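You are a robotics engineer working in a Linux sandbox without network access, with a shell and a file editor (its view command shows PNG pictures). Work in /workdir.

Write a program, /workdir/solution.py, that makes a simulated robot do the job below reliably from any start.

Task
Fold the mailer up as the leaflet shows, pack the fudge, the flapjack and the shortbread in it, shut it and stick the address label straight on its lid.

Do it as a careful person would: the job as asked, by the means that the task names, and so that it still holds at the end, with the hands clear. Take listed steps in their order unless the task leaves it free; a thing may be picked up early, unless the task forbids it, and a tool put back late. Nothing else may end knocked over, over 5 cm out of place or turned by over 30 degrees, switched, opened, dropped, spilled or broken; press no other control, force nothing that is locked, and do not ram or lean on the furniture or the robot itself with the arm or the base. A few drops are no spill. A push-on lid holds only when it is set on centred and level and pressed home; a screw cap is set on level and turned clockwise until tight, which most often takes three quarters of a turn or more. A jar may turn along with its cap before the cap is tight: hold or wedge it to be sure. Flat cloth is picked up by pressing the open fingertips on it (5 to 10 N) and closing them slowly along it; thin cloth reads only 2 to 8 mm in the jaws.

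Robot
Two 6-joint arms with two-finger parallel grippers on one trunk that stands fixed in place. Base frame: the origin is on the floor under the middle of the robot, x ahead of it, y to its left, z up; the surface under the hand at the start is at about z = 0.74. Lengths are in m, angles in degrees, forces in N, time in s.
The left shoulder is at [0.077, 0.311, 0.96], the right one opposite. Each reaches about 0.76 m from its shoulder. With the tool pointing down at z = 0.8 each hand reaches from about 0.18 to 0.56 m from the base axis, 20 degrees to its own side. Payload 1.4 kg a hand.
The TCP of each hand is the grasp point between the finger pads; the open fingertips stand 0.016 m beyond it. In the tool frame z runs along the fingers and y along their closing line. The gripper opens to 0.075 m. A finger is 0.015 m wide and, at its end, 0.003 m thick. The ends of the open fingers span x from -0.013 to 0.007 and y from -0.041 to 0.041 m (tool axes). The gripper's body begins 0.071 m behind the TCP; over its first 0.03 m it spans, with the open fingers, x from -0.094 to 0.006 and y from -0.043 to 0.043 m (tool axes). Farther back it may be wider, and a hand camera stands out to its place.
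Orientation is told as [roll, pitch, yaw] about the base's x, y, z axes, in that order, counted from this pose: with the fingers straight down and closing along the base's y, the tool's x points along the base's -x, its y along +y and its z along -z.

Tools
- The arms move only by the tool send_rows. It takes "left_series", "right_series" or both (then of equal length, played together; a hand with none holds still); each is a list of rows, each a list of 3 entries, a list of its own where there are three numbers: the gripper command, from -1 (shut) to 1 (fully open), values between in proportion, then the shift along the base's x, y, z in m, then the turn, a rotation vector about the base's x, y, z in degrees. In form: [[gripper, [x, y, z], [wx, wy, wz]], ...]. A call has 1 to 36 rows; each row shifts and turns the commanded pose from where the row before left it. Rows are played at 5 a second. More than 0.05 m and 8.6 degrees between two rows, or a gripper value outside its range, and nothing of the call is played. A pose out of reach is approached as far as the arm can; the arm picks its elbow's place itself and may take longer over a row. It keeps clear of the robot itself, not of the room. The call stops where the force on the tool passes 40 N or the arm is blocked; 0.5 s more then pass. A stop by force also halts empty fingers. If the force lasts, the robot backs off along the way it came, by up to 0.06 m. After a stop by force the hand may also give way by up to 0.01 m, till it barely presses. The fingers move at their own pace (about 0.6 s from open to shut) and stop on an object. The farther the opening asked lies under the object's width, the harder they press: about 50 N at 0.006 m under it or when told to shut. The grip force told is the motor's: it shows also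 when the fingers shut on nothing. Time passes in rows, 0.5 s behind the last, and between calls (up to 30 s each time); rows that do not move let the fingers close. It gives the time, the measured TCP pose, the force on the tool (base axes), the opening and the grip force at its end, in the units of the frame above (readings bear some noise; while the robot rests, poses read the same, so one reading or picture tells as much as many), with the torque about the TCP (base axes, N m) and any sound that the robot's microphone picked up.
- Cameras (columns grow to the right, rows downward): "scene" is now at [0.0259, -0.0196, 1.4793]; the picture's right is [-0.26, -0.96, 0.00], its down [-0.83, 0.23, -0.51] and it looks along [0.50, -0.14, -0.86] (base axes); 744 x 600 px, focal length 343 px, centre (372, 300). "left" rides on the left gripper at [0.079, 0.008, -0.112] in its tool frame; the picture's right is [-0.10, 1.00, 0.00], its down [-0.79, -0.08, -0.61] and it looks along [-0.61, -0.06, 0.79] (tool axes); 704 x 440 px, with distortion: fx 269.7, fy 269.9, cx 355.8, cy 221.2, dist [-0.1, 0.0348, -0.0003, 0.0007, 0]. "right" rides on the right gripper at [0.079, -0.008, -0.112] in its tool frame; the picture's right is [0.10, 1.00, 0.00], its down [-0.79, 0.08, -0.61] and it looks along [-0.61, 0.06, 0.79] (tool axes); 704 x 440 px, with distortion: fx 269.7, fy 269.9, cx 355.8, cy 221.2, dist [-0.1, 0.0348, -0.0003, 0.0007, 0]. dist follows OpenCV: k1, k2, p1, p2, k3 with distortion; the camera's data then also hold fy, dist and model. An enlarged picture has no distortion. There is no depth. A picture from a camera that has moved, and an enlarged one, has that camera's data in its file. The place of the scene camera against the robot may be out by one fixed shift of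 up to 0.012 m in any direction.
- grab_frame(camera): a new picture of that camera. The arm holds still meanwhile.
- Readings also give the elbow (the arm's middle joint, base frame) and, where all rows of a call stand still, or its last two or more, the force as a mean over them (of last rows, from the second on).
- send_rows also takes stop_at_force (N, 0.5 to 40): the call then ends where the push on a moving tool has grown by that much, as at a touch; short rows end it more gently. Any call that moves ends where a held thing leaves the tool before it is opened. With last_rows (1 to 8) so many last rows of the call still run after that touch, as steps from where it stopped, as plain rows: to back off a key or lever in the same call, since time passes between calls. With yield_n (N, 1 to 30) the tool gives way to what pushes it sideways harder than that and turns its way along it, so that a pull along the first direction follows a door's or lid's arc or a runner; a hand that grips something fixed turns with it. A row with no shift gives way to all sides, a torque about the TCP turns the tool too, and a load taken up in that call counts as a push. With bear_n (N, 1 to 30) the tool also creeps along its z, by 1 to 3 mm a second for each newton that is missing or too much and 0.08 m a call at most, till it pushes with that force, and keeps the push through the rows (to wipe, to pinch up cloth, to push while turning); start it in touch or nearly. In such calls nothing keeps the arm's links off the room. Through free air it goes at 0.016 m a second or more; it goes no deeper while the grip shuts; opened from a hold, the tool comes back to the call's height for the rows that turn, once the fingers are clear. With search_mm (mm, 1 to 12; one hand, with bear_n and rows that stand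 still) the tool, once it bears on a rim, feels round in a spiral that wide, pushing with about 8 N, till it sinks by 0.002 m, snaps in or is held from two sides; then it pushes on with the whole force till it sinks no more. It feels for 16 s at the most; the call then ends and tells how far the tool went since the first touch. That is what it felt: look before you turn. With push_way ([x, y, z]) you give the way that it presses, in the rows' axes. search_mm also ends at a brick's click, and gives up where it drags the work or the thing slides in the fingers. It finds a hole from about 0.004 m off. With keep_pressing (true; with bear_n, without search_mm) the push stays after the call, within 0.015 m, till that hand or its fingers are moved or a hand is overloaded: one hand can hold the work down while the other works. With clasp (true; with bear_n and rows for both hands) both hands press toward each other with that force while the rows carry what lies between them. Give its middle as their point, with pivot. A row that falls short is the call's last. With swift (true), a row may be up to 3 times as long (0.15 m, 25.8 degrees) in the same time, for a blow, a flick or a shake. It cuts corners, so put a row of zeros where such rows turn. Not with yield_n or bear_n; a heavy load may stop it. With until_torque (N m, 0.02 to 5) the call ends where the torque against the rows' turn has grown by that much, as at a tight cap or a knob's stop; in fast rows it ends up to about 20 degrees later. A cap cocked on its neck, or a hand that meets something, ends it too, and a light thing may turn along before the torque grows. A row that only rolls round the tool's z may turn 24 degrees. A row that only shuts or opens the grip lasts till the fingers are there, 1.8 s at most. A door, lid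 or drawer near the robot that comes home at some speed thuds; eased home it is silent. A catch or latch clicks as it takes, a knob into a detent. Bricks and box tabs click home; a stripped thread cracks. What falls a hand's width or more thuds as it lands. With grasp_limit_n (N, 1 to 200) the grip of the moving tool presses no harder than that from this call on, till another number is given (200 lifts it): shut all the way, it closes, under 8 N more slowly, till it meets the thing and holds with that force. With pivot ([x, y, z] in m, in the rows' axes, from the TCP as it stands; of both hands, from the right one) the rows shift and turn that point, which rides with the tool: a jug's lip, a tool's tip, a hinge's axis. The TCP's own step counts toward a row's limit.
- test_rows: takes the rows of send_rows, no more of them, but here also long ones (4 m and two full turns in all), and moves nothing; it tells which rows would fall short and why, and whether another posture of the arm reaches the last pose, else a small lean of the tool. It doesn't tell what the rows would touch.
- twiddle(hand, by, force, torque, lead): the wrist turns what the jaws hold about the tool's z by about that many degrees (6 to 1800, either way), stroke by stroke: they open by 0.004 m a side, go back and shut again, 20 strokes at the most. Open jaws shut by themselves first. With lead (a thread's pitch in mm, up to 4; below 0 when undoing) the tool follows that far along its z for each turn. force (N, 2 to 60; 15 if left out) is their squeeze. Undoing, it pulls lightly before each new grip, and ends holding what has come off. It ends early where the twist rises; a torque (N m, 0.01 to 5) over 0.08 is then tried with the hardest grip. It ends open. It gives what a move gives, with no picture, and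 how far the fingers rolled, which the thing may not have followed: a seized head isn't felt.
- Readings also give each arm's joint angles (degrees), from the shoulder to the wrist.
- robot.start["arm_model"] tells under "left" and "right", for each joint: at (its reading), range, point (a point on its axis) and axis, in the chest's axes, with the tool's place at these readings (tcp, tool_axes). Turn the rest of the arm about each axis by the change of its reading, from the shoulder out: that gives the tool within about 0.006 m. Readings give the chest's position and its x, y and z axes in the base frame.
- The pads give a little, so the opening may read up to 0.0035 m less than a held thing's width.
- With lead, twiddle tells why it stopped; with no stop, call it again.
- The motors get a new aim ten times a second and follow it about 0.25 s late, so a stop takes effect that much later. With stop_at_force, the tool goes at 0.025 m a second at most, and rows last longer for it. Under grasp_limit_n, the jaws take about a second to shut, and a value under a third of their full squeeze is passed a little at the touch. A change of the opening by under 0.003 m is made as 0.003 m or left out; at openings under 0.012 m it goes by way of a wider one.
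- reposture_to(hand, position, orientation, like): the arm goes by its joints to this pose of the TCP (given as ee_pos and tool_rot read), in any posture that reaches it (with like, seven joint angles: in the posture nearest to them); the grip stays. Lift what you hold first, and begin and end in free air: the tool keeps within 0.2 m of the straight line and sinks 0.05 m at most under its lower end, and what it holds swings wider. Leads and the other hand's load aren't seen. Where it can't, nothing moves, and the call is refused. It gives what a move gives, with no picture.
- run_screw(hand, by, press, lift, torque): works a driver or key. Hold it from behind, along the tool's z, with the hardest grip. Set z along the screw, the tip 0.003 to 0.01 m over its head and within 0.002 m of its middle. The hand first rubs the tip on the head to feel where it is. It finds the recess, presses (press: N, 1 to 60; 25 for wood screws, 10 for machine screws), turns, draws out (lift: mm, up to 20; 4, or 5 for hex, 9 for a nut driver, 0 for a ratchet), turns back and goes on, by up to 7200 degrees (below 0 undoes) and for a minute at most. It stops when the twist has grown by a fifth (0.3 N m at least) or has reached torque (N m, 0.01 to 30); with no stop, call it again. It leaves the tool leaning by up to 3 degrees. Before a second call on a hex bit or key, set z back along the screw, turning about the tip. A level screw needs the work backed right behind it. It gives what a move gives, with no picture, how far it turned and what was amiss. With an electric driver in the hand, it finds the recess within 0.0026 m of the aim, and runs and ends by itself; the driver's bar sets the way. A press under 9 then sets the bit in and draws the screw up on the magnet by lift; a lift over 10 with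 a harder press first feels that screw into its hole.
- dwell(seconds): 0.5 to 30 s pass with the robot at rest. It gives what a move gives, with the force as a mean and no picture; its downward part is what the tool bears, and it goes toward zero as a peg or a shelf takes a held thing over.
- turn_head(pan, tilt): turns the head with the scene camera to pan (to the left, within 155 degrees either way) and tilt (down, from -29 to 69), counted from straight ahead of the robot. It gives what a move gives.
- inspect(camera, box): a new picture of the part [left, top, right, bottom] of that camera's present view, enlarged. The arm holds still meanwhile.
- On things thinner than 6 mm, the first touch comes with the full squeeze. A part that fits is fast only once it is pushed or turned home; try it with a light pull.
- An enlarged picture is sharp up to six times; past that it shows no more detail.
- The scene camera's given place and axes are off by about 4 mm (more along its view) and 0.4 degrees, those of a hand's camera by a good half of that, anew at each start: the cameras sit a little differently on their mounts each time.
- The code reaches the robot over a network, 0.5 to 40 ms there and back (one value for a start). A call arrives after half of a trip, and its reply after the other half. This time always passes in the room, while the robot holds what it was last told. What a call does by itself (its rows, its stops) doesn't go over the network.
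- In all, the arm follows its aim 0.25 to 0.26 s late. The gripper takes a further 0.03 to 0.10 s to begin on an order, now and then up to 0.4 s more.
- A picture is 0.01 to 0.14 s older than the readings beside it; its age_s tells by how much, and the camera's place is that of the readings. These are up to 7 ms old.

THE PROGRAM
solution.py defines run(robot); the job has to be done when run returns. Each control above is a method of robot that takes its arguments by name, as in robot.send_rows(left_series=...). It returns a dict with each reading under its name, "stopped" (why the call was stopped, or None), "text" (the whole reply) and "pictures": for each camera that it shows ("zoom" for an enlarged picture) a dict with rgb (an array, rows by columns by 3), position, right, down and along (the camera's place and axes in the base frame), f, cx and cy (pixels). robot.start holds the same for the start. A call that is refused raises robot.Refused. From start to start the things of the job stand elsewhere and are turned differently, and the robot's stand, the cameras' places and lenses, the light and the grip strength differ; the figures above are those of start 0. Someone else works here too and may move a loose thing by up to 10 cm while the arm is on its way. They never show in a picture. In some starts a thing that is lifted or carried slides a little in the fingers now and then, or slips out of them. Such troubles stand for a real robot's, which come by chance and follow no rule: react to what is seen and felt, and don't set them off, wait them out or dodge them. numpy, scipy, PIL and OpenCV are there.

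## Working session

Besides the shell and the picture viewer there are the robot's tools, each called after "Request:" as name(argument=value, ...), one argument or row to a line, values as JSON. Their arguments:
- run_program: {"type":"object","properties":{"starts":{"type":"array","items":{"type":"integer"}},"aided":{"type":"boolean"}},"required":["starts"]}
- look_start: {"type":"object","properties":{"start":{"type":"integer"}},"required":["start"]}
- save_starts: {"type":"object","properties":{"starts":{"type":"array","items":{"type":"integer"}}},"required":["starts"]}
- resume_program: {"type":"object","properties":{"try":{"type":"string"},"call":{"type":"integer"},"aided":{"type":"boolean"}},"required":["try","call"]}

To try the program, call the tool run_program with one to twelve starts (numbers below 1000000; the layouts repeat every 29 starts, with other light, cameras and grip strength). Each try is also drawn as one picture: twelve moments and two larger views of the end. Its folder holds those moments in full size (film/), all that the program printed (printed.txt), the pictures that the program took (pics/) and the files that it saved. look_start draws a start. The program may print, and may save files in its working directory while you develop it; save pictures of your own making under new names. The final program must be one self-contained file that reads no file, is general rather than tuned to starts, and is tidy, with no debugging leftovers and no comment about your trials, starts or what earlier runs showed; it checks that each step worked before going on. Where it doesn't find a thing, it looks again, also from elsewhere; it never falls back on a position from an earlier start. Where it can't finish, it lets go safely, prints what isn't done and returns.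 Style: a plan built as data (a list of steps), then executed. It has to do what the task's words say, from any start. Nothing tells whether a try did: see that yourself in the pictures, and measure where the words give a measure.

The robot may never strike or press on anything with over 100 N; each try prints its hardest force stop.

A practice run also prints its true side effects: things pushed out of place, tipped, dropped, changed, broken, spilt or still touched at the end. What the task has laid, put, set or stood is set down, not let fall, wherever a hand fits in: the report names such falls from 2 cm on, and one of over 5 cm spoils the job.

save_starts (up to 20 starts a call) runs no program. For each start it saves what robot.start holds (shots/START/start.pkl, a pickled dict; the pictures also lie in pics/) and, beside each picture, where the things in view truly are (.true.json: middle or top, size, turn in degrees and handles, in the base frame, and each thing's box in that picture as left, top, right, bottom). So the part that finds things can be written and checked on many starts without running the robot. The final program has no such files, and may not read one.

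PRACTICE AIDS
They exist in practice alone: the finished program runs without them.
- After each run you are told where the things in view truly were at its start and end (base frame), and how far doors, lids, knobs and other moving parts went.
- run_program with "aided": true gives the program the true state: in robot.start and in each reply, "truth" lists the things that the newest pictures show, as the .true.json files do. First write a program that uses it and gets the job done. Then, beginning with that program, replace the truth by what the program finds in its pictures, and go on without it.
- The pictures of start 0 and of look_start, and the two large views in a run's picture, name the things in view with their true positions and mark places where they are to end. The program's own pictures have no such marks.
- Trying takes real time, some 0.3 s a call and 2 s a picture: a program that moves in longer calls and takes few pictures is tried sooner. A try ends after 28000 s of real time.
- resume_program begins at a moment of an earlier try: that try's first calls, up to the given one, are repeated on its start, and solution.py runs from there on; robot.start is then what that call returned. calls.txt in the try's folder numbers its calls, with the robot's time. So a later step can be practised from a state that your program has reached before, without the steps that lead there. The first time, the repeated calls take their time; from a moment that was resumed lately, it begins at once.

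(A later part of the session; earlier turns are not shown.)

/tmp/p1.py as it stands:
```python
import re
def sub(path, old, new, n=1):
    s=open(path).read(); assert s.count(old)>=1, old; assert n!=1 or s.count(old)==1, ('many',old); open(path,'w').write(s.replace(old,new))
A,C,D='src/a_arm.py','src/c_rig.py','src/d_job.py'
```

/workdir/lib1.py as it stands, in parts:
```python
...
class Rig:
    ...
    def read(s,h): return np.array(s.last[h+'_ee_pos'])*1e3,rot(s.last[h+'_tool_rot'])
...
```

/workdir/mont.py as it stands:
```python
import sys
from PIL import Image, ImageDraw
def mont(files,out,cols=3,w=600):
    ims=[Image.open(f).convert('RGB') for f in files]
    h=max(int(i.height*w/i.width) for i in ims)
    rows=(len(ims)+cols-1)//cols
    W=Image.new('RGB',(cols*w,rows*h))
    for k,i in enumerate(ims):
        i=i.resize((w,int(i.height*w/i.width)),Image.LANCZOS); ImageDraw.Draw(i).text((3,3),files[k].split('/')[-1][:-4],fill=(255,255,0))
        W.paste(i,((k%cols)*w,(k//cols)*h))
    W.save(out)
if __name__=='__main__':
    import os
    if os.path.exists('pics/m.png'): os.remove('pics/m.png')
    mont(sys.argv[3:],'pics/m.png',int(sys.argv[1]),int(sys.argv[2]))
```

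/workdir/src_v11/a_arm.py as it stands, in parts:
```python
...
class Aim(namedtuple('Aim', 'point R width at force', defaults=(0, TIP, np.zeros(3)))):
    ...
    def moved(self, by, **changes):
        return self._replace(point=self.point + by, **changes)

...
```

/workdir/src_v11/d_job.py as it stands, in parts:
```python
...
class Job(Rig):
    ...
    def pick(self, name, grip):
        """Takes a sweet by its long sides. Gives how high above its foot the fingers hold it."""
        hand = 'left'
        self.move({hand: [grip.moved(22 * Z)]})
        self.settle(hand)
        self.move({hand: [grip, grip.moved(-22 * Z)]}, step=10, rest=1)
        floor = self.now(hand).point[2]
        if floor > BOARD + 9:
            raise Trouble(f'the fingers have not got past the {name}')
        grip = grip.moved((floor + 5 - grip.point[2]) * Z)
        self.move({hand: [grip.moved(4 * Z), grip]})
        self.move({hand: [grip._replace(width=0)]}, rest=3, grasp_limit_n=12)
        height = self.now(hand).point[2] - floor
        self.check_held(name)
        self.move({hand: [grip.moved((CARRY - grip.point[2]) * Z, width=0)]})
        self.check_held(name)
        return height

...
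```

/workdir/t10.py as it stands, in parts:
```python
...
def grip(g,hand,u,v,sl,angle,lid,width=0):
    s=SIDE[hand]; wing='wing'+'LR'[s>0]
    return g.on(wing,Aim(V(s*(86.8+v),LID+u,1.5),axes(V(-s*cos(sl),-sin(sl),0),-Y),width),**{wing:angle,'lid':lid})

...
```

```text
truly, at the end (base frame, m): mailer middle [0.434, -0.039, 0.741], turned -92.0 degrees; shortbread middle [0.436, -0.041, 0.751], turned -2.0 degrees; address label middle [0.431, -0.061, 0.81], turned -91.0 degrees; orange t-shirt middle [0.32, 0.411, 0.751], its own corners (two of the hem, then the upper outer ends) [[0.44, 0.435, 0.753], [0.438, 0.37, 0.749], [0.352, 0.341, 0.749], [0.353, 0.484, 0.751]], the middle of its top edge [0.446, 0.414, 0.748], 27% lying open; label feeder middle [0.44, -0.503, 0.777], turned -90.0 degrees; home bakes board middle [0.428, 0.209, 0.744], turned -82.0 degrees; mailer right wall top middle [0.431, -0.134, 0.811], turned to 85.3 degrees (shut 90.0, open 0.0); mailer right front ear middle [0.397, -0.133, 0.775], turned to 89.5 degrees (shut 90.0, open 0.0); mailer right outer wall middle [0.431, -0.138, 0.776], turned to 89.7 degrees (shut 90.0, open 0.0); mailer right inner wall middle [0.431, -0.131, 0.777], turned to 95.0 degrees (shut 90.0, open 0.0); mailer right lid wing middle [0.432, -0.127, 0.782], turned to 88.2 degrees (shut 90.0, open 0.0); mailer left wall top middle [0.437, 0.056, 0.81], turned to 93.4 degrees (shut 90.0, open 0.0); mailer left front ear middle [0.403, 0.057, 0.775], turned to 89.5 degrees (shut 90.0, open 0.0); mailer left outer wall middle [0.437, 0.059, 0.776], turned to 89.6 degrees (shut 90.0, open 0.0); mailer left inner wall middle [0.437, 0.053, 0.776], turned to 86.9 degrees (shut 90.0, open 0.0); mailer left lid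 wing middle [0.437, 0.048, 0.782], turned to 88.2 degrees (shut 90.0, open 0.0)
truly, parts that move: mailer front wall turns from 90 (shut) to 0 (open) degrees: 0 at the start, -41.8 to 91.9 on the way, 89.3 at the end; mailer right front ear turns from 90 (shut) to 0 (open) degrees: -0 at the start, -0 to 141.9 on the way, 89.5 at the end; mailer right outer wall turns from 90 (shut) to 0 (open) degrees: 0 at the start, -2.4 to 90.4 on the way, 89.7 at the end; mailer right wall top turns from 90 (shut) to 0 (open) degrees: 0 at the start, -0.1 to 99.3 on the way, 85.3 at the end; mailer back wall turns from 90 (shut) to 0 (open) degrees: -0 at the start, -0.1 to 151.8 on the way, 91.1 at the end; mailer right back ear turns from 90 (shut) to 0 (open) degrees: 0 at the start, -22.8 to 162.8 on the way, 89.6 at the end; mailer right inner wall turns from 90 (shut) to 0 (open) degrees: 0 at the start, -0.3 to 103.4 on the way, 95 at the end; mailer left front ear turns from 90 (shut) to 0 (open) degrees: -0 at the start, -0 to 137.7 on the way, 89.5 at the end
The label lies 1.2 degrees off straight.
The mailer is folded, packed, shut and labelled.

start 296: the program ran to its end; ended at 665 s after 385 calls; force stops 0; side effects: none; picture: runs/128_start296/film.png
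truly, at the start (base frame, m): mailer middle [0.367, -0.017, 0.741], turned -59.0 degrees; fudge middle [0.294, 0.298, 0.756], turned -96.0 degrees; mailer inside top [0.371, -0.015, 0.743], turned -59.0 degrees; flapjack middle [0.381, 0.294, 0.756], turned -93.0 degrees; shortbread middle [0.468, 0.29, 0.756], turned -90.0 degrees; address label middle [0.362, -0.362, 0.815], turned -74.0 degrees; home bakes board middle [0.381, 0.294, 0.744], turned -93.0 degrees; mailer left inner wall middle [0.26, 0.161, 0.741], turned to 0.0 degrees (shut 90.0, open 0.0); mailer left back ear middle [0.385, 0.137, 0.741], turned to 0.0 degrees (shut 90.0, open 0.0); mailer left wall top middle [0.279, 0.129, 0.741], turned to 0.0 degrees (shut 90.0, open 0.0); mailer left outer wall middle [0.299, 0.097, 0.741], turned to 0.0 degrees (shut 90.0, open 0.0); mailer left lid wing middle [0.472, 0.178, 0.741], turned to 0.0 degrees (shut 90.0, open 0.0); mailer front wall middle [0.285, -0.066, 0.741], turned to 0.0 degrees (shut 90.0, open 0.0); mailer left front ear middle [0.223, 0.039, 0.741], turned to -0.0 degrees (shut 90.0, open 0.0); mailer right front ear middle [0.349, -0.171, 0.741], turned to -0.0 degrees (shut 90.0, open 0.0); mailer back wall middle [0.45, 0.033, 0.741], turned to -0.0 degrees (shut 90.0, open 0.0)
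truly, at the end (base frame, m): mailer middle [0.455, -0.027, 0.741], turned -91.0 degrees; mailer inside top [0.459, -0.027, 0.743], turned -91.0 degrees; shortbread middle [0.457, -0.026, 0.751], turned -2.0 degrees; address label middle [0.452, -0.048, 0.81], turned -90.0 degrees; label feeder middle [0.398, -0.352, 0.777], turned -74.0 degrees; home bakes board middle [0.381, 0.295, 0.744], turned -92.0 degrees; orange t-shirt middle [0.321, 0.511, 0.751], its own corners (two of the hem, then the upper outer ends) [[0.44, 0.535, 0.753], [0.438, 0.47, 0.749], [0.352, 0.441, 0.749], [0.353, 0.584, 0.751]], the middle of its top edge [0.446, 0.514, 0.748], 27% lying open; mailer right wall top middle [0.454, -0.122, 0.811], turned to 83.3 degrees (shut 90.0, open 0.0); mailer right front ear middle [0.42, -0.121, 0.775], turned to 89.6 degrees (shut 90.0, open 0.0); mailer right outer wall middle [0.454, -0.125, 0.776], turned to 89.7 degrees (shut 90.0, open 0.0); mailer right inner wall middle [0.454, -0.119, 0.777], turned to 97.1 degrees (shut 90.0, open 0.0); mailer right lid wing middle [0.455, -0.115, 0.782], turned to 88.1 degrees (shut 90.0, open 0.0); mailer left wall top middle [0.456, 0.068, 0.811], turned to 82.8 degrees (shut 90.0, open 0.0); mailer left front ear middle [0.421, 0.069, 0.775], turned to 89.6 degrees (shut 90.0, open 0.0); mailer left outer wall middle [0.456, 0.072, 0.776], turned to 89.7 degrees (shut 90.0, open 0.0); mailer left inner wall middle [0.456, 0.065, 0.777], turned to 97.2 degrees (shut 90.0, open 0.0)
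truly, parts that move: mailer left inner wall turns from 90 (shut) to 0 (open) degrees: 0 at the start, -0.1 to 110.6 on the way, 97.2 at the end; mailer left back ear turns from 90 (shut) to 0 (open) degrees: 0 at the start, -51 to 164.3 on the way, 89.6 at the end; mailer left wall top turns from 90 (shut) to 0 (open) degrees: 0 at the start, -0.2 to 99.2 on the way, 82.8 at the end; mailer left outer wall turns from 90 (shut) to 0 (open) degrees: 0 at the start, -1.5 to 90.4 on the way, 89.7 at the end; mailer left lid wing turns from 90 (shut) to 0 (open) degrees: 0 at the start, 0 to 94.9 on the way, 88.4 at the end; mailer front wall turns from 90 (shut) to 0 (open) degrees: 0 at the start, -37.2 to 94 on the way, 89.3 at the end; mailer left front ear turns from 90 (shut) to 0 (open) degrees: -0 at the start, -0 to 134.9 on the way, 89.6 at the end; mailer right front ear turns from 90 (shut) to 0 (open) degrees: -0 at the start, -0.1 to 142.9 on the way, 89.6 at the end
The label lies 0.3 degrees off straight.
The mailer is folded, packed, shut and labelled.
```

```bash
cd /workdir; F=$(for s in $(seq 285 296); do ls runs/128_start$s/pics/*zoom.png | tail -1; done); python3 mont.py 4 380 $F; cp pics/m.png pics/m128a.png; F=$(for s in $(seq 285 296); do ls runs/128_start$s/pics/*zoom.png | tail -16 | head -1; done); python3 mont.py 4 380 $F; cp pics/m.png pics/m128b.png
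```

```text
(no output)
```

View /workdir/pics/m128a.png

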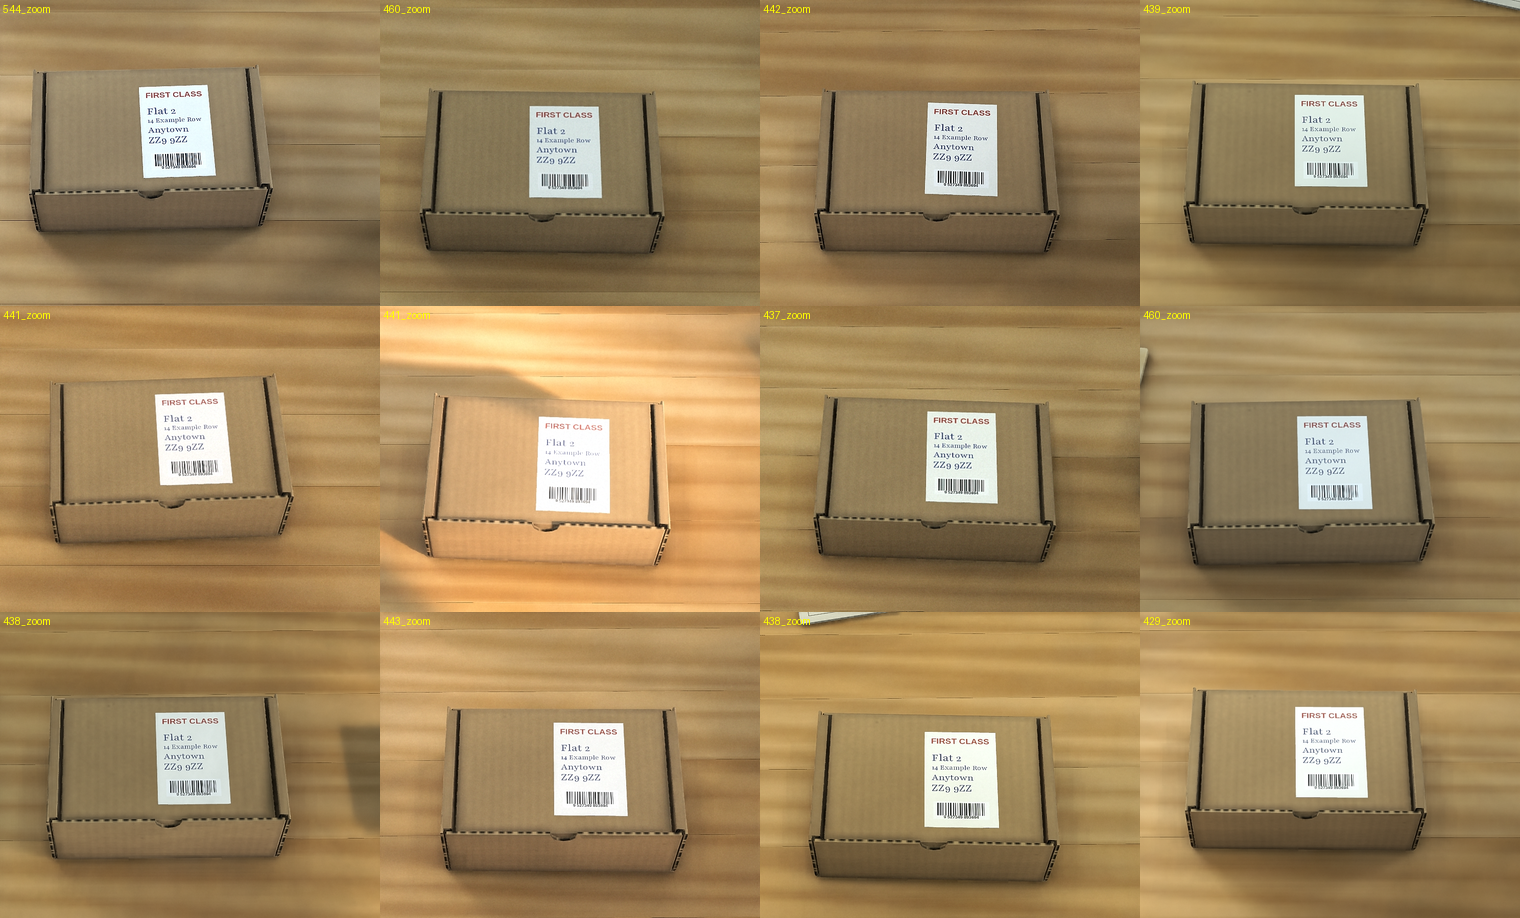

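View /workdir/pics/m128b.png

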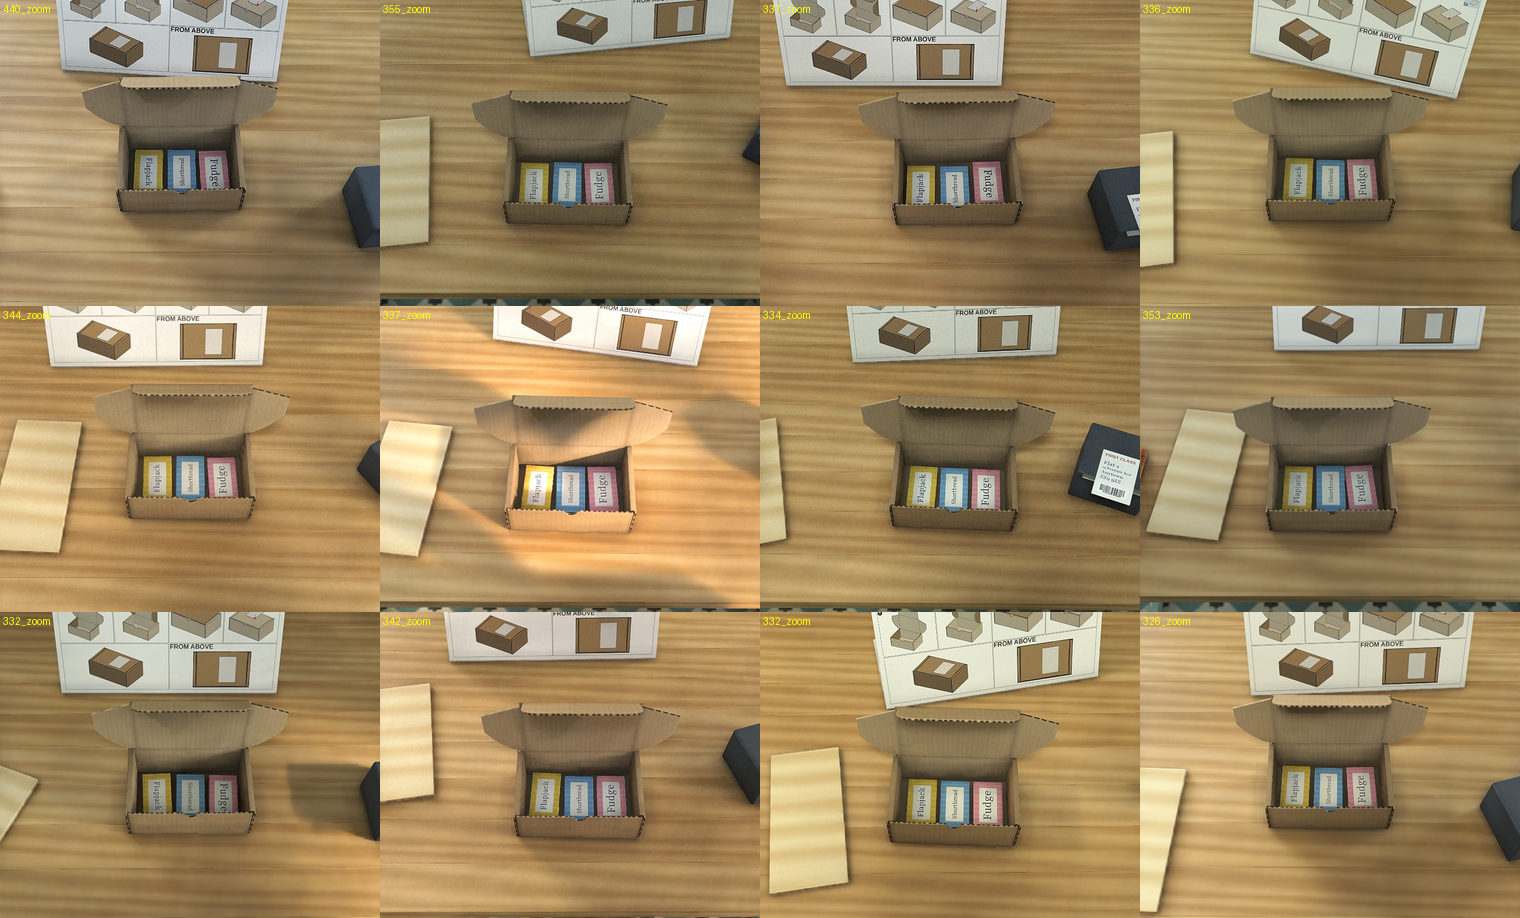

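```bash
cd /workdir && python3 - <<'E'
exec(open('/tmp/p1.py').read())
sub(D,"[grip, grip.moved(-22 * Z)]","[grip, grip.moved(-16 * Z, force=-3 * Z)]")
E
printf 'TRIES=6\nLAST=15\n' > e.py; ./mk
```

```text
(no output)
```

Request:
run_program(
  starts=[285,286,289],
  aided=true,
)

```text
start 285: the program ran to its end; ended at 477 s after 272 calls; force stops 0; side effects: none; picture: runs/129_start285/film.png
truly, at the start (base frame, m): mailer middle [0.371, 0.006, 0.741], turned -69.0 degrees; fudge middle [0.236, 0.362, 0.756], turned -93.0 degrees; mailer inside top [0.375, 0.007, 0.743], turned -69.0 degrees; flapjack middle [0.323, 0.362, 0.756], turned -90.0 degrees; shortbread middle [0.41, 0.362, 0.756], turned -87.0 degrees; address label middle [0.348, -0.354, 0.815], turned -85.0 degrees; mailer front wall middle [0.282, -0.028, 0.741], turned to 0.0 degrees (shut 90.0, open 0.0); home bakes board middle [0.323, 0.362, 0.744], turned -90.0 degrees; mailer right front ear middle [0.326, -0.142, 0.741], turned to -0.0 degrees (shut 90.0, open 0.0); mailer left inner wall middle [0.298, 0.201, 0.741], turned to 0.0 degrees (shut 90.0, open 0.0); mailer left front ear middle [0.24, 0.087, 0.741], turned to -0.0 degrees (shut 90.0, open 0.0); mailer left wall top middle [0.311, 0.166, 0.741], turned to 0.0 degrees (shut 90.0, open 0.0); mailer right outer wall middle [0.418, -0.119, 0.741], turned to 0.0 degrees (shut 90.0, open 0.0); mailer left outer wall middle [0.325, 0.13, 0.741], turned to 0.0 degrees (shut 90.0, open 0.0); mailer left back ear middle [0.417, 0.154, 0.741], turned to 0.0 degrees (shut 90.0, open 0.0); mailer right wall top middle [0.431, -0.154, 0.741], turned to 0.0 degrees (shut 90.0, open 0.0)
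truly, at the end (base frame, m): mailer middle [0.39, -0.041, 0.741], turned -88.0 degrees; fudge middle [0.394, -0.099, 0.751], turned 177.0 degrees; mailer inside top [0.394, -0.041, 0.743], turned -88.0 degrees; flapjack middle [0.394, 0.016, 0.751], turned 178.0 degrees; shortbread middle [0.39, -0.041, 0.751], turned 1.0 degrees; address label middle [0.348, -0.354, 0.815], turned -85.0 degrees; mailer left wall top middle [0.387, 0.055, 0.81], turned to 92.9 degrees (shut 90.0, open 0.0); mailer left lid wing middle [0.45, 0.074, 0.871], turned to 0.8 degrees (shut 90.0, open 0.0); mailer left front ear middle [0.353, 0.053, 0.775], turned to 89.5 degrees (shut 90.0, open 0.0); mailer left outer wall middle [0.387, 0.058, 0.776], turned to 89.6 degrees (shut 90.0, open 0.0); mailer left inner wall middle [0.387, 0.051, 0.776], turned to 86.5 degrees (shut 90.0, open 0.0); mailer front wall middle [0.329, -0.043, 0.776], turned to 90.0 degrees (shut 90.0, open 0.0); mailer lid middle [0.454, -0.039, 0.87], turned to -1.1 degrees (shut 90.0, open 0.0); label feeder middle [0.386, -0.35, 0.777], turned -85.0 degrees; mailer tuck flap middle [0.457, -0.039, 0.961], turned to -0.2 degrees (shut 90.0, open 0.0); mailer back wall middle [0.452, -0.039, 0.776], turned to 89.4 degrees (shut 90.0, open 0.0)
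truly, parts that move: mailer front wall turns from 90 (shut) to 0 (open) degrees: 0 at the start, -37.4 to 91.1 on the way, 90 at the end; mailer right front ear turns from 90 (shut) to 0 (open) degrees: -0 at the start, -0.1 to 141.7 on the way, 89.6 at the end; mailer left inner wall turns from 90 (shut) to 0 (open) degrees: 0 at the start, -0.1 to 104.4 on the way, 86.5 at the end; mailer left front ear turns from 90 (shut) to 0 (open) degrees: -0 at the start, -0 to 136.7 on the way, 89.5 at the end; mailer left wall top turns from 90 (shut) to 0 (open) degrees: 0 at the start, -0.1 to 99.1 on the way, 92.9 at the end; mailer right outer wall turns from 90 (shut) to 0 (open) degrees: 0 at the start, -1.7 to 90.3 on the way, 89.7 at the end; mailer left outer wall turns from 90 (shut) to 0 (open) degrees: 0 at the start, -1.3 to 90.3 on the way, 89.6 at the end; mailer left back ear turns from 90 (shut) to 0 (open) degrees: 0 at the start, -51.5 to 162.8 on the way, 89.5 at the end

start 286: the program ran to its end; ended at 485 s after 283 calls; force stops 0; side effects: none; picture: runs/129_start286/film.png
truly, at the start (base frame, m): mailer middle [0.459, -0.076, 0.741], turned -114.0 degrees; fudge middle [0.384, 0.26, 0.756], turned -86.0 degrees; mailer inside top [0.463, -0.078, 0.743], turned -114.0 degrees; flapjack middle [0.47, 0.271, 0.756], turned -83.0 degrees; shortbread middle [0.556, 0.282, 0.756], turned -80.0 degrees; address label middle [0.496, -0.398, 0.815], turned -123.0 degrees; mailer right front ear middle [0.324, -0.151, 0.741], turned to -0.0 degrees (shut 90.0, open 0.0); mailer front wall middle [0.372, -0.038, 0.741], turned to 0.0 degrees (shut 90.0, open 0.0); orange t-shirt middle [0.421, 0.461, 0.751], its own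 corners (two of the hem, then the upper outer ends) [[0.54, 0.485, 0.753], [0.538, 0.42, 0.749], [0.452, 0.391, 0.749], [0.453, 0.534, 0.751]], the middle of its top edge [0.546, 0.464, 0.748], 27% lying open; mailer right outer wall middle [0.406, -0.198, 0.741], turned to 0.0 degrees (shut 90.0, open 0.0); mailer right wall top middle [0.391, -0.233, 0.741], turned to 0.0 degrees (shut 90.0, open 0.0); mailer right inner wall middle [0.376, -0.267, 0.741], turned to 0.0 degrees (shut 90.0, open 0.0); mailer left front ear middle [0.422, 0.074, 0.741], turned to -0.0 degrees (shut 90.0, open 0.0); mailer right back ear middle [0.497, -0.227, 0.741], turned to 0.0 degrees (shut 90.0, open 0.0); mailer left outer wall middle [0.513, 0.046, 0.741], turned to 0.0 degrees (shut 90.0, open 0.0); home bakes board middle [0.47, 0.271, 0.744], turned -83.0 degrees
truly, at the end (base frame, m): mailer middle [0.371, -0.051, 0.741], turned -90.0 degrees; fudge middle [0.375, -0.107, 0.751], turned 0.0 degrees; mailer inside top [0.375, -0.051, 0.743], turned -90.0 degrees; flapjack middle [0.374, 0.003, 0.751], turned -2.0 degrees; shortbread middle [0.374, -0.052, 0.751], turned -1.0 degrees; address label middle [0.496, -0.398, 0.815], turned -123.0 degrees; mailer left wall top middle [0.371, 0.045, 0.81], turned to 93.3 degrees (shut 90.0, open 0.0); mailer left lid wing middle [0.435, 0.062, 0.871], turned to 1.0 degrees (shut 90.0, open 0.0); mailer left front ear middle [0.337, 0.044, 0.775], turned to 89.5 degrees (shut 90.0, open 0.0); mailer left outer wall middle [0.371, 0.048, 0.776], turned to 89.6 degrees (shut 90.0, open 0.0); mailer left inner wall middle [0.371, 0.041, 0.776], turned to 86.1 degrees (shut 90.0, open 0.0); mailer lid middle [0.435, -0.05, 0.87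], turned to -0.9 degrees (shut 90.0, open 0.0); mailer front wall middle [0.31, -0.051, 0.776], turned to 90.1 degrees (shut 90.0, open 0.0); mailer tuck flap middle [0.438, -0.05, 0.961], turned to -0.3 degrees (shut 90.0, open 0.0); mailer back wall middle [0.433, -0.05, 0.776], turned to 89.4 degrees (shut 90.0, open 0.0); home bakes board middle [0.47, 0.271, 0.744], turned -83.0 degrees
truly, parts that move: mailer right front ear turns from 90 (shut) to 0 (open) degrees: -0 at the start, -0 to 145 on the way, 89.6 at the end; mailer front wall turns from 90 (shut) to 0 (open) degrees: 0 at the start, -36.6 to 93.3 on the way, 90.1 at the end; mailer right outer wall turns from 90 (shut) to 0 (open) degrees: 0 at the start, -1.9 to 90.3 on the way, 89.7 at the end; mailer right wall top turns from 90 (shut) to 0 (open) degrees: 0 at the start, -0.1 to 99.2 on the way, 80.7 at the end; mailer right inner wall turns from 90 (shut) to 0 (open) degrees: 0 at the start, -0.1 to 106.4 on the way, 98.6 at the end; mailer left front ear turns from 90 (shut) to 0 (open) degrees: -0 at the start, -0 to 134.2 on the way, 89.5 at the end; mailer right back ear turns from 90 (shut) to 0 (open) degrees: 0 at the start, -24 to 164.1 on the way, 89.6 at the end; mailer left outer wall turns from 90 (shut) to 0 (open) degrees: 0 at the start, -1.7 to 90.4 on the way, 89.6 at the end

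start 289: the program ran to its end; ended at 462 s after 274 calls; force stops 0; side effects: none; picture: runs/129_start289/film.png
truly, at the start (base frame, m): mailer middle [0.421, -0.082, 0.741], turned -90.0 degrees; fudge middle [0.38, 0.242, 0.756], turned -96.0 degrees; mailer inside top [0.425, -0.082, 0.743], turned -90.0 degrees; flapjack middle [0.467, 0.238, 0.756], turned -93.0 degrees; shortbread middle [0.553, 0.234, 0.756], turned -90.0 degrees; address label middle [0.44, -0.415, 0.815], turned -60.0 degrees; mailer right front ear middle [0.326, -0.204, 0.741], turned to -0.0 degrees (shut 90.0, open 0.0); mailer right outer wall middle [0.42, -0.215, 0.741], turned to 0.0 degrees (shut 90.0, open 0.0); mailer front wall middle [0.325, -0.082, 0.741], turned to 0.0 degrees (shut 90.0, open 0.0); mailer right wall top middle [0.42, -0.253, 0.741], turned to 0.0 degrees (shut 90.0, open 0.0); mailer right inner wall middle [0.42, -0.291, 0.741], turned to 0.0 degrees (shut 90.0, open 0.0); mailer right back ear middle [0.515, -0.206, 0.741], turned to 0.0 degrees (shut 90.0, open 0.0); mailer back wall middle [0.517, -0.083, 0.741], turned to -0.0 degrees (shut 90.0, open 0.0); mailer left front ear middle [0.327, 0.041, 0.741], turned to -0.0 degrees (shut 90.0, open 0.0); mailer left inner wall middle [0.422, 0.126, 0.741], turned to 0.0 degrees (shut 90.0, open 0.0); mailer left wall top middle [0.422, 0.088, 0.741], turned to 0.0 degrees (shut 90.0, open 0.0)
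truly, at the end (base frame, m): mailer middle [0.388, -0.051, 0.741], turned -90.0 degrees; fudge middle [0.393, -0.108, 0.751], turned 1.0 degrees; mailer inside top [0.392, -0.051, 0.743], turned -90.0 degrees; flapjack middle [0.395, 0.005, 0.751], turned -4.0 degrees; shortbread middle [0.393, -0.052, 0.751], turned 0.0 degrees; address label middle [0.44, -0.415, 0.815], turned -60.0 degrees; mailer left wall top middle [0.387, 0.044, 0.811], turned to 87.4 degrees (shut 90.0, open 0.0); mailer left lid wing middle [0.45, 0.062, 0.871], turned to 1.0 degrees (shut 90.0, open 0.0); mailer left front ear middle [0.353, 0.043, 0.775], turned to 89.5 degrees (shut 90.0, open 0.0); mailer left outer wall middle [0.387, 0.047, 0.776], turned to 89.6 degrees (shut 90.0, open 0.0); mailer left inner wall middle [0.387, 0.04, 0.777], turned to 91.9 degrees (shut 90.0, open 0.0); mailer lid middle [0.451, -0.051, 0.87], turned to -0.8 degrees (shut 90.0, open 0.0); mailer front wall middle [0.326, -0.052, 0.776], turned to 89.9 degrees (shut 90.0, open 0.0); mailer tuck flap middle [0.454, -0.051, 0.961], turned to -0.0 degrees (shut 90.0, open 0.0); home bakes board middle [0.467, 0.238, 0.744], turned -93.0 degrees; mailer back wall middle [0.45, -0.051, 0.776], turned to 89.4 degrees (shut 90.0, open 0.0)
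truly, parts that move: mailer right front ear turns from 90 (shut) to 0 (open) degrees: -0 at the start, -0 to 142.4 on the way, 89.6 at the end; mailer right outer wall turns from 90 (shut) to 0 (open) degrees: 0 at the start, -2.3 to 90.4 on the way, 89.6 at the end; mailer front wall turns from 90 (shut) to 0 (open) degrees: 0 at the start, -37.5 to 91.8 on the way, 89.9 at the end; mailer right wall top turns from 90 (shut) to 0 (open) degrees: 0 at the start, -0.1 to 99.4 on the way, 82.2 at the end; mailer right inner wall turns from 90 (shut) to 0 (open) degrees: 0 at the start, -0.1 to 104.6 on the way, 97.2 at the end; mailer right back ear turns from 90 (shut) to 0 (open) degrees: 0 at the start, -21.3 to 161.8 on the way, 89.6 at the end; mailer back wall turns from 90 (shut) to 0 (open) degrees: -0 at the start, -0.1 to 151.1 on the way, 89.4 at the end; mailer left front ear turns from 90 (shut) to 0 (open) degrees: -0 at the start, -0 to 141.5 on the way, 89.5 at the end
```

```bash
cd /workdir && ln=$(grep -n "force=-3 \* Z)\]}, step=10" runs/129_start285/solution.py | cut -d: -f1); for s in 285 286 289; do echo $s; grep -a "pick:$ln \|pick:$((ln+6)) " runs/129_start$s/log.txt | sed -E 's/M\(.*//; s/\]\[[^]]*\] F/] F/; s/ +/ /g'; grep -a "saved 15" runs/129_start$s/log.txt | grep -o "fud.*sho([^)]*)"; done
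```

```text
285
200 378s pick:1387 l [-1. 3.3 9.2] F[ 2 -6 23] w71.5/0 
202 382s pick:1393 l [ 0.2 2.2 -0.1] F[ 0 -2 2] w49.3/13 
230 420s pick:1387 l [-0.2 -1.6 7.7] F[ 1 0 14] w72.2/0 
232 424s pick:1393 l [-1.1 -2.6 -2.2] F[ 1 1 -1] w47.7/12 
261 461s pick:1387 l [-0.2 -0.1 7.3] F[-1 0 8] w72.2/0 
263 464s pick:1393 l [ 1.2 -2.1 -3.7] F[0 1 0] w47.7/13 
fud(58 2 10|-5 t0) fla(-57 6 10|-4 t0) sho(0 0 10|-1 t0)
286
216 397s pick:1387 l [-0.5 -3.3 7.3] F[ 1 -4 9] w72.0/0 
218 401s pick:1393 l [-0.2 -2.4 -1.8] F[0 1 0] w47.8/10 
239 426s pick:1387 l [ 0.7 -1.9 7.5] F[ 0 -2 8] w71.8/0 
241 430s pick:1393 l [ 2.2 -0.9 -2.8] F[ 0 1 -1] w47.8/12 
270 468s pick:1387 l [ 0.2 -2.8 8. ] F[-1 -3 6] w71.8/0 
272 471s pick:1393 l [ 1. -2.4 -3.1] F[0 1 0] w47.6/13 
fud(56 4 10|0 t0) fla(-54 3 10|-2 t0) sho(1 3 10|-1 t0)
289
204 370s pick:1387 l [ 0.6 -1.7 7.1] F[ 0 -3 10] w71.5/0 
206 374s pick:1393 l [ 1.8 -2.6 -3. ] F[0 2 0] w47.9/14 
228 400s pick:1387 l [-0.3 -2.1 6.8] F[ 0 -1 8] w71.8/0 
230 404s pick:1393 l [ 0. -2.3 -3.1] F[0 0 0] w47.9/14 
260 443s pick:1387 l [-0.8 -1.9 6.7] F[ 1 -2 6] w72.2/0 
262 447s pick:1393 l [ 0.6 -1. -4. ] F[-1 -1 1] w47.7/12 
fud(57 5 10|1 t0) fla(-56 7 10|-4 t0) sho(1 5 10|0 t0)
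```

```bash
cd /workdir && printf 'TRIES=6\n' > e.py && cat src/a_arm.py src/b_vis.py src/c_rig.py src/d_job.py > final_v5.py && cp final_v5.py solution.py && cp -r src src_v12; diff final_v4.py final_v5.py; grep -n "open(\|pickle\|truth\|DBG\|start [0-9]\|run [0-9]" solution.py
```

```text
1387c1387
<         self.move({hand: [grip, grip.moved(-22 * Z)]}, step=10, rest=1)
---
>         self.move({hand: [grip, grip.moved(-16 * Z, force=-3 * Z)]}, step=10, rest=1)
```

Request:
run_program(
  starts=[297,298,299,300,301,302,303,304,305,306,307,308],
  aided=false,
)

```text
start 297: the program ran to its end; ended at 676 s after 393 calls; force stops 0; side effects: none; picture: runs/130_start297/film.png
truly, at the start (base frame, m): mailer middle [0.361, -0.134, 0.741], turned -96.0 degrees; fudge middle [0.312, 0.199, 0.756], turned -107.0 degrees; mailer inside top [0.365, -0.134, 0.743], turned -96.0 degrees; flapjack middle [0.396, 0.178, 0.756], turned -104.0 degrees; shortbread middle [0.481, 0.157, 0.756], turned -101.0 degrees; address label middle [0.389, -0.547, 0.815], turned -72.0 degrees; orange t-shirt middle [0.32, 0.411, 0.751], its own corners (two of the hem, then the upper outer ends) [[0.44, 0.435, 0.753], [0.438, 0.37, 0.749], [0.352, 0.341, 0.749], [0.353, 0.484, 0.751]], the middle of its top edge [0.446, 0.414, 0.748], 27% lying open; mailer front wall middle [0.266, -0.124, 0.741], turned to 0.0 degrees (shut 90.0, open 0.0); mailer right front ear middle [0.254, -0.246, 0.741], turned to -0.0 degrees (shut 90.0, open 0.0); mailer right outer wall middle [0.347, -0.266, 0.741], turned to 0.0 degrees (shut 90.0, open 0.0); mailer left front ear middle [0.28, -0.002, 0.741], turned to -0.0 degrees (shut 90.0, open 0.0); mailer right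 wall top middle [0.343, -0.304, 0.741], turned to 0.0 degrees (shut 90.0, open 0.0); mailer back wall middle [0.457, -0.144, 0.741], turned to -0.0 degrees (shut 90.0, open 0.0); mailer left outer wall middle [0.375, -0.002, 0.741], turned to 0.0 degrees (shut 90.0, open 0.0); mailer right back ear middle [0.442, -0.266, 0.741], turned to 0.0 degrees (shut 90.0, open 0.0); mailer right inner wall middle [0.339, -0.341, 0.741], turned to 0.0 degrees (shut 90.0, open 0.0)
truly, at the end (base frame, m): mailer middle [0.446, -0.035, 0.741], turned -90.0 degrees; fudge middle [0.45, -0.088, 0.751], turned -1.0 degrees; mailer inside top [0.45, -0.035, 0.743], turned -90.0 degrees; shortbread middle [0.449, -0.034, 0.751], turned -1.0 degrees; address label middle [0.449, -0.058, 0.81], turned -91.0 degrees; orange t-shirt middle [0.32, 0.411, 0.751], its own corners (two of the hem, then the upper outer ends) [[0.44, 0.435, 0.753], [0.438, 0.37, 0.749], [0.352, 0.341, 0.749], [0.353, 0.484, 0.751]], the middle of its top edge [0.446, 0.414, 0.748], 27% lying open; label feeder middle [0.425, -0.536, 0.777], turned -72.0 degrees; home bakes board middle [0.396, 0.178, 0.744], turned -104.0 degrees; mailer right wall top middle [0.446, -0.13, 0.811], turned to 84.5 degrees (shut 90.0, open 0.0); mailer right front ear middle [0.412, -0.13, 0.775], turned to 89.6 degrees (shut 90.0, open 0.0); mailer right outer wall middle [0.446, -0.133, 0.776], turned to 89.7 degrees (shut 90.0, open 0.0); mailer right inner wall middle [0.446, -0.126, 0.777], turned to 95.9 degrees (shut 90.0, open 0.0); mailer right lid wing middle [0.447, -0.122, 0.782], turned to 88.1 degrees (shut 90.0, open 0.0); mailer left wall top middle [0.446, 0.061, 0.811], turned to 84.4 degrees (shut 90.0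, open 0.0); mailer left front ear middle [0.412, 0.061, 0.775], turned to 89.6 degrees (shut 90.0, open 0.0); mailer front wall middle [0.385, -0.035, 0.776], turned to 89.2 degrees (shut 90.0, open 0.0)
truly, parts that move: mailer front wall turns from 90 (shut) to 0 (open) degrees: 0 at the start, -37.2 to 91.1 on the way, 89.2 at the end; mailer right front ear turns from 90 (shut) to 0 (open) degrees: -0 at the start, -0.1 to 139 on the way, 89.6 at the end; mailer right outer wall turns from 90 (shut) to 0 (open) degrees: 0 at the start, -2 to 90.4 on the way, 89.7 at the end; mailer left front ear turns from 90 (shut) to 0 (open) degrees: -0 at the start, -0 to 140.9 on the way, 89.6 at the end; mailer right wall top turns from 90 (shut) to 0 (open) degrees: 0 at the start, -0.1 to 99.4 on the way, 84.5 at the end; mailer back wall turns from 90 (shut) to 0 (open) degrees: -0 at the start, -0.1 to 151.4 on the way, 91.1 at the end; mailer left outer wall turns from 90 (shut) to 0 (open) degrees: 0 at the start, -1.9 to 90.2 on the way, 89.7 at the end; mailer right back ear turns from 90 (shut) to 0 (open) degrees: 0 at the start, -22 to 161.2 on the way, 89.6 at the end
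The label lies 0.9 degrees off straight.
The mailer is folded, packed, shut and labelled.

start 298: the program ran to its end; ended at 670 s after 394 calls; force stops 0; side effects: none; picture: runs/130_start298/film.png
truly, at the start (base frame, m): mailer middle [0.342, -0.013, 0.741], turned -87.0 degrees; fudge middle [0.237, 0.314, 0.756], turned -86.0 degrees; mailer inside top [0.346, -0.012, 0.743], turned -87.0 degrees; flapjack middle [0.323, 0.325, 0.756], turned -83.0 degrees; shortbread middle [0.409, 0.336, 0.756], turned -80.0 degrees; address label middle [0.348, -0.408, 0.815], turned -64.0 degrees; mailer left inner wall middle [0.33, 0.195, 0.741], turned to 0.0 degrees (shut 90.0, open 0.0); mailer right outer wall middle [0.35, -0.145, 0.741], turned to 0.0 degrees (shut 90.0, open 0.0); home bakes board middle [0.323, 0.325, 0.744], turned -83.0 degrees; mailer left wall top middle [0.332, 0.158, 0.741], turned to 0.0 degrees (shut 90.0, open 0.0); mailer front wall middle [0.247, -0.018, 0.741], turned to 0.0 degrees (shut 90.0, open 0.0); mailer right front ear middle [0.255, -0.14, 0.741], turned to -0.0 degrees (shut 90.0, open 0.0); mailer right wall top middle [0.352, -0.183, 0.741], turned to 0.0 degrees (shut 90.0, open 0.0); mailer left outer wall middle [0.335, 0.12, 0.741], turned to 0.0 degrees (shut 90.0, open 0.0); mailer right back ear middle [0.444, -0.129, 0.741], turned to 0.0 degrees (shut 90.0, open 0.0); mailer back wall middle [0.438, -0.007, 0.741], turned to -0.0 degrees (shut 90.0, open 0.0)
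truly, at the end (base frame, m): mailer middle [0.455, -0.032, 0.741], turned -92.0 degrees; mailer inside top [0.459, -0.032, 0.743], turned -92.0 degrees; shortbread middle [0.458, -0.031, 0.751], turned -2.0 degrees; address label middle [0.455, -0.053, 0.81], turned -94.0 degrees; label feeder middle [0.383, -0.391, 0.777], turned -64.0 degrees; home bakes board middle [0.323, 0.325, 0.744], turned -83.0 degrees; orange t-shirt middle [0.321, 0.511, 0.751], its own corners (two of the hem, then the upper outer ends) [[0.44, 0.535, 0.753], [0.438, 0.47, 0.749], [0.352, 0.441, 0.749], [0.353, 0.584, 0.751]], the middle of its top edge [0.446, 0.514, 0.748], 27% lying open; mailer right wall top middle [0.452, -0.127, 0.811], turned to 85.2 degrees (shut 90.0, open 0.0); mailer right front ear middle [0.417, -0.126, 0.775], turned to 89.6 degrees (shut 90.0, open 0.0); mailer right outer wall middle [0.451, -0.13, 0.776], turned to 89.7 degrees (shut 90.0, open 0.0); mailer right inner wall middle [0.452, -0.124, 0.777], turned to 95.1 degrees (shut 90.0, open 0.0); mailer right lid wing middle [0.453, -0.12, 0.782], turned to 88.1 degrees (shut 90.0, open 0.0); mailer left wall top middle [0.458, 0.063, 0.811], turned to 81.4 degrees (shut 90.0, open 0.0); mailer left front ear middle [0.424, 0.064, 0.775], turned to 89.6 degrees (shut 90.0, open 0.0); mailer left outer wall middle [0.458, 0.067, 0.776], turned to 89.7 degrees (shut 90.0, open 0.0); mailer left inner wall middle [0.458, 0.06, 0.778], turned to 97.9 degrees (shut 90.0, open 0.0)
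truly, parts that move: mailer left inner wall turns from 90 (shut) to 0 (open) degrees: 0 at the start, 0 to 109.9 on the way, 97.9 at the end; mailer right outer wall turns from 90 (shut) to 0 (open) degrees: 0 at the start, -1.9 to 90.3 on the way, 89.7 at the end; mailer left wall top turns from 90 (shut) to 0 (open) degrees: 0 at the start, 0 to 99.2 on the way, 81.4 at the end; mailer front wall turns from 90 (shut) to 0 (open) degrees: 0 at the start, -36.1 to 91.2 on the way, 89.3 at the end; mailer right front ear turns from 90 (shut) to 0 (open) degrees: -0 at the start, -0 to 143.4 on the way, 89.6 at the end; mailer right wall top turns from 90 (shut) to 0 (open) degrees: 0 at the start, -0.1 to 99 on the way, 85.2 at the end; mailer left outer wall turns from 90 (shut) to 0 (open) degrees: 0 at the start, -1.8 to 90.4 on the way, 89.7 at the end; mailer right back ear turns from 90 (shut) to 0 (open) degrees: 0 at the start, -23.4 to 166.3 on the way, 89.6 at the end
The label lies 1.0 degrees off straight.
The mailer is folded, packed, shut and labelled.

start 299: the program ran to its end; ended at 663 s after 385 calls; force stops 0; side effects: none; picture: runs/130_start299/film.png
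truly, at the start (base frame, m): mailer middle [0.391, -0.034, 0.741], turned -115.0 degrees; fudge middle [0.369, 0.288, 0.756], turned -83.0 degrees; mailer inside top [0.395, -0.036, 0.743], turned -115.0 degrees; flapjack middle [0.455, 0.303, 0.756], turned -80.0 degrees; shortbread middle [0.54, 0.319, 0.756], turned -77.0 degrees; address label middle [0.441, -0.409, 0.815], turned -96.0 degrees; mailer left front ear middle [0.358, 0.117, 0.741], turned to -0.0 degrees (shut 90.0, open 0.0); home bakes board middle [0.455, 0.303, 0.744], turned -80.0 degrees; mailer left inner wall middle [0.48, 0.154, 0.741], turned to 0.0 degrees (shut 90.0, open 0.0); mailer left wall top middle [0.464, 0.12, 0.741], turned to 0.0 degrees (shut 90.0, open 0.0); mailer left outer wall middle [0.448, 0.086, 0.741], turned to 0.0 degrees (shut 90.0, open 0.0); label feeder middle [0.479, -0.413, 0.777], turned -96.0 degrees; mailer front wall middle [0.305, 0.007, 0.741], turned to 0.0 degrees (shut 90.0, open 0.0); mailer right inner wall middle [0.302, -0.222, 0.741], turned to 0.0 degrees (shut 90.0, open 0.0); mailer left back ear middle [0.529, 0.036, 0.741], turned to 0.0 degrees (shut 90.0, open 0.0); mailer right wall top middle [0.318, -0.189, 0.741], turned to 0.0 degrees (shut 90.0, open 0.0)
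truly, at the end (base frame, m): mailer middle [0.438, -0.021, 0.741], turned -90.0 degrees; shortbread middle [0.44, -0.021, 0.751], turned 0.0 degrees; address label middle [0.442, -0.042, 0.81], turned -91.0 degrees; orange t-shirt middle [0.371, 0.511, 0.751], its own corners (two of the hem, then the upper outer ends) [[0.49, 0.535, 0.753], [0.488, 0.47, 0.749], [0.402, 0.441, 0.749], [0.403, 0.584, 0.751]], the middle of its top edge [0.496, 0.514, 0.748], 27% lying open; label feeder middle [0.479, -0.413, 0.777], turned -95.0 degrees; home bakes board middle [0.455, 0.303, 0.744], turned -80.0 degrees; mailer right wall top middle [0.438, -0.117, 0.811], turned to 88.9 degrees (shut 90.0, open 0.0); mailer right front ear middle [0.404, -0.117, 0.775], turned to 89.5 degrees (shut 90.0, open 0.0); mailer right outer wall middle [0.438, -0.12, 0.776], turned to 89.6 degrees (shut 90.0, open 0.0); mailer right inner wall middle [0.438, -0.113, 0.777], turned to 91.4 degrees (shut 90.0, open 0.0); mailer right lid wing middle [0.439, -0.109, 0.782], turned to 88.2 degrees (shut 90.0, open 0.0); mailer left wall top middle [0.438, 0.074, 0.811], turned to 88.9 degrees (shut 90.0, open 0.0); mailer left front ear middle [0.404, 0.074, 0.775], turned to 89.5 degrees (shut 90.0, open 0.0); mailer left outer wall middle [0.438, 0.077, 0.776], turned to 89.6 degrees (shut 90.0, open 0.0); mailer left inner wall middle [0.438, 0.07, 0.777], turned to 91.1 degrees (shut 90.0, open 0.0); mailer left lid wing middle [0.439, 0.066, 0.782], turned to 88.5 degrees (shut 90.0, open 0.0)
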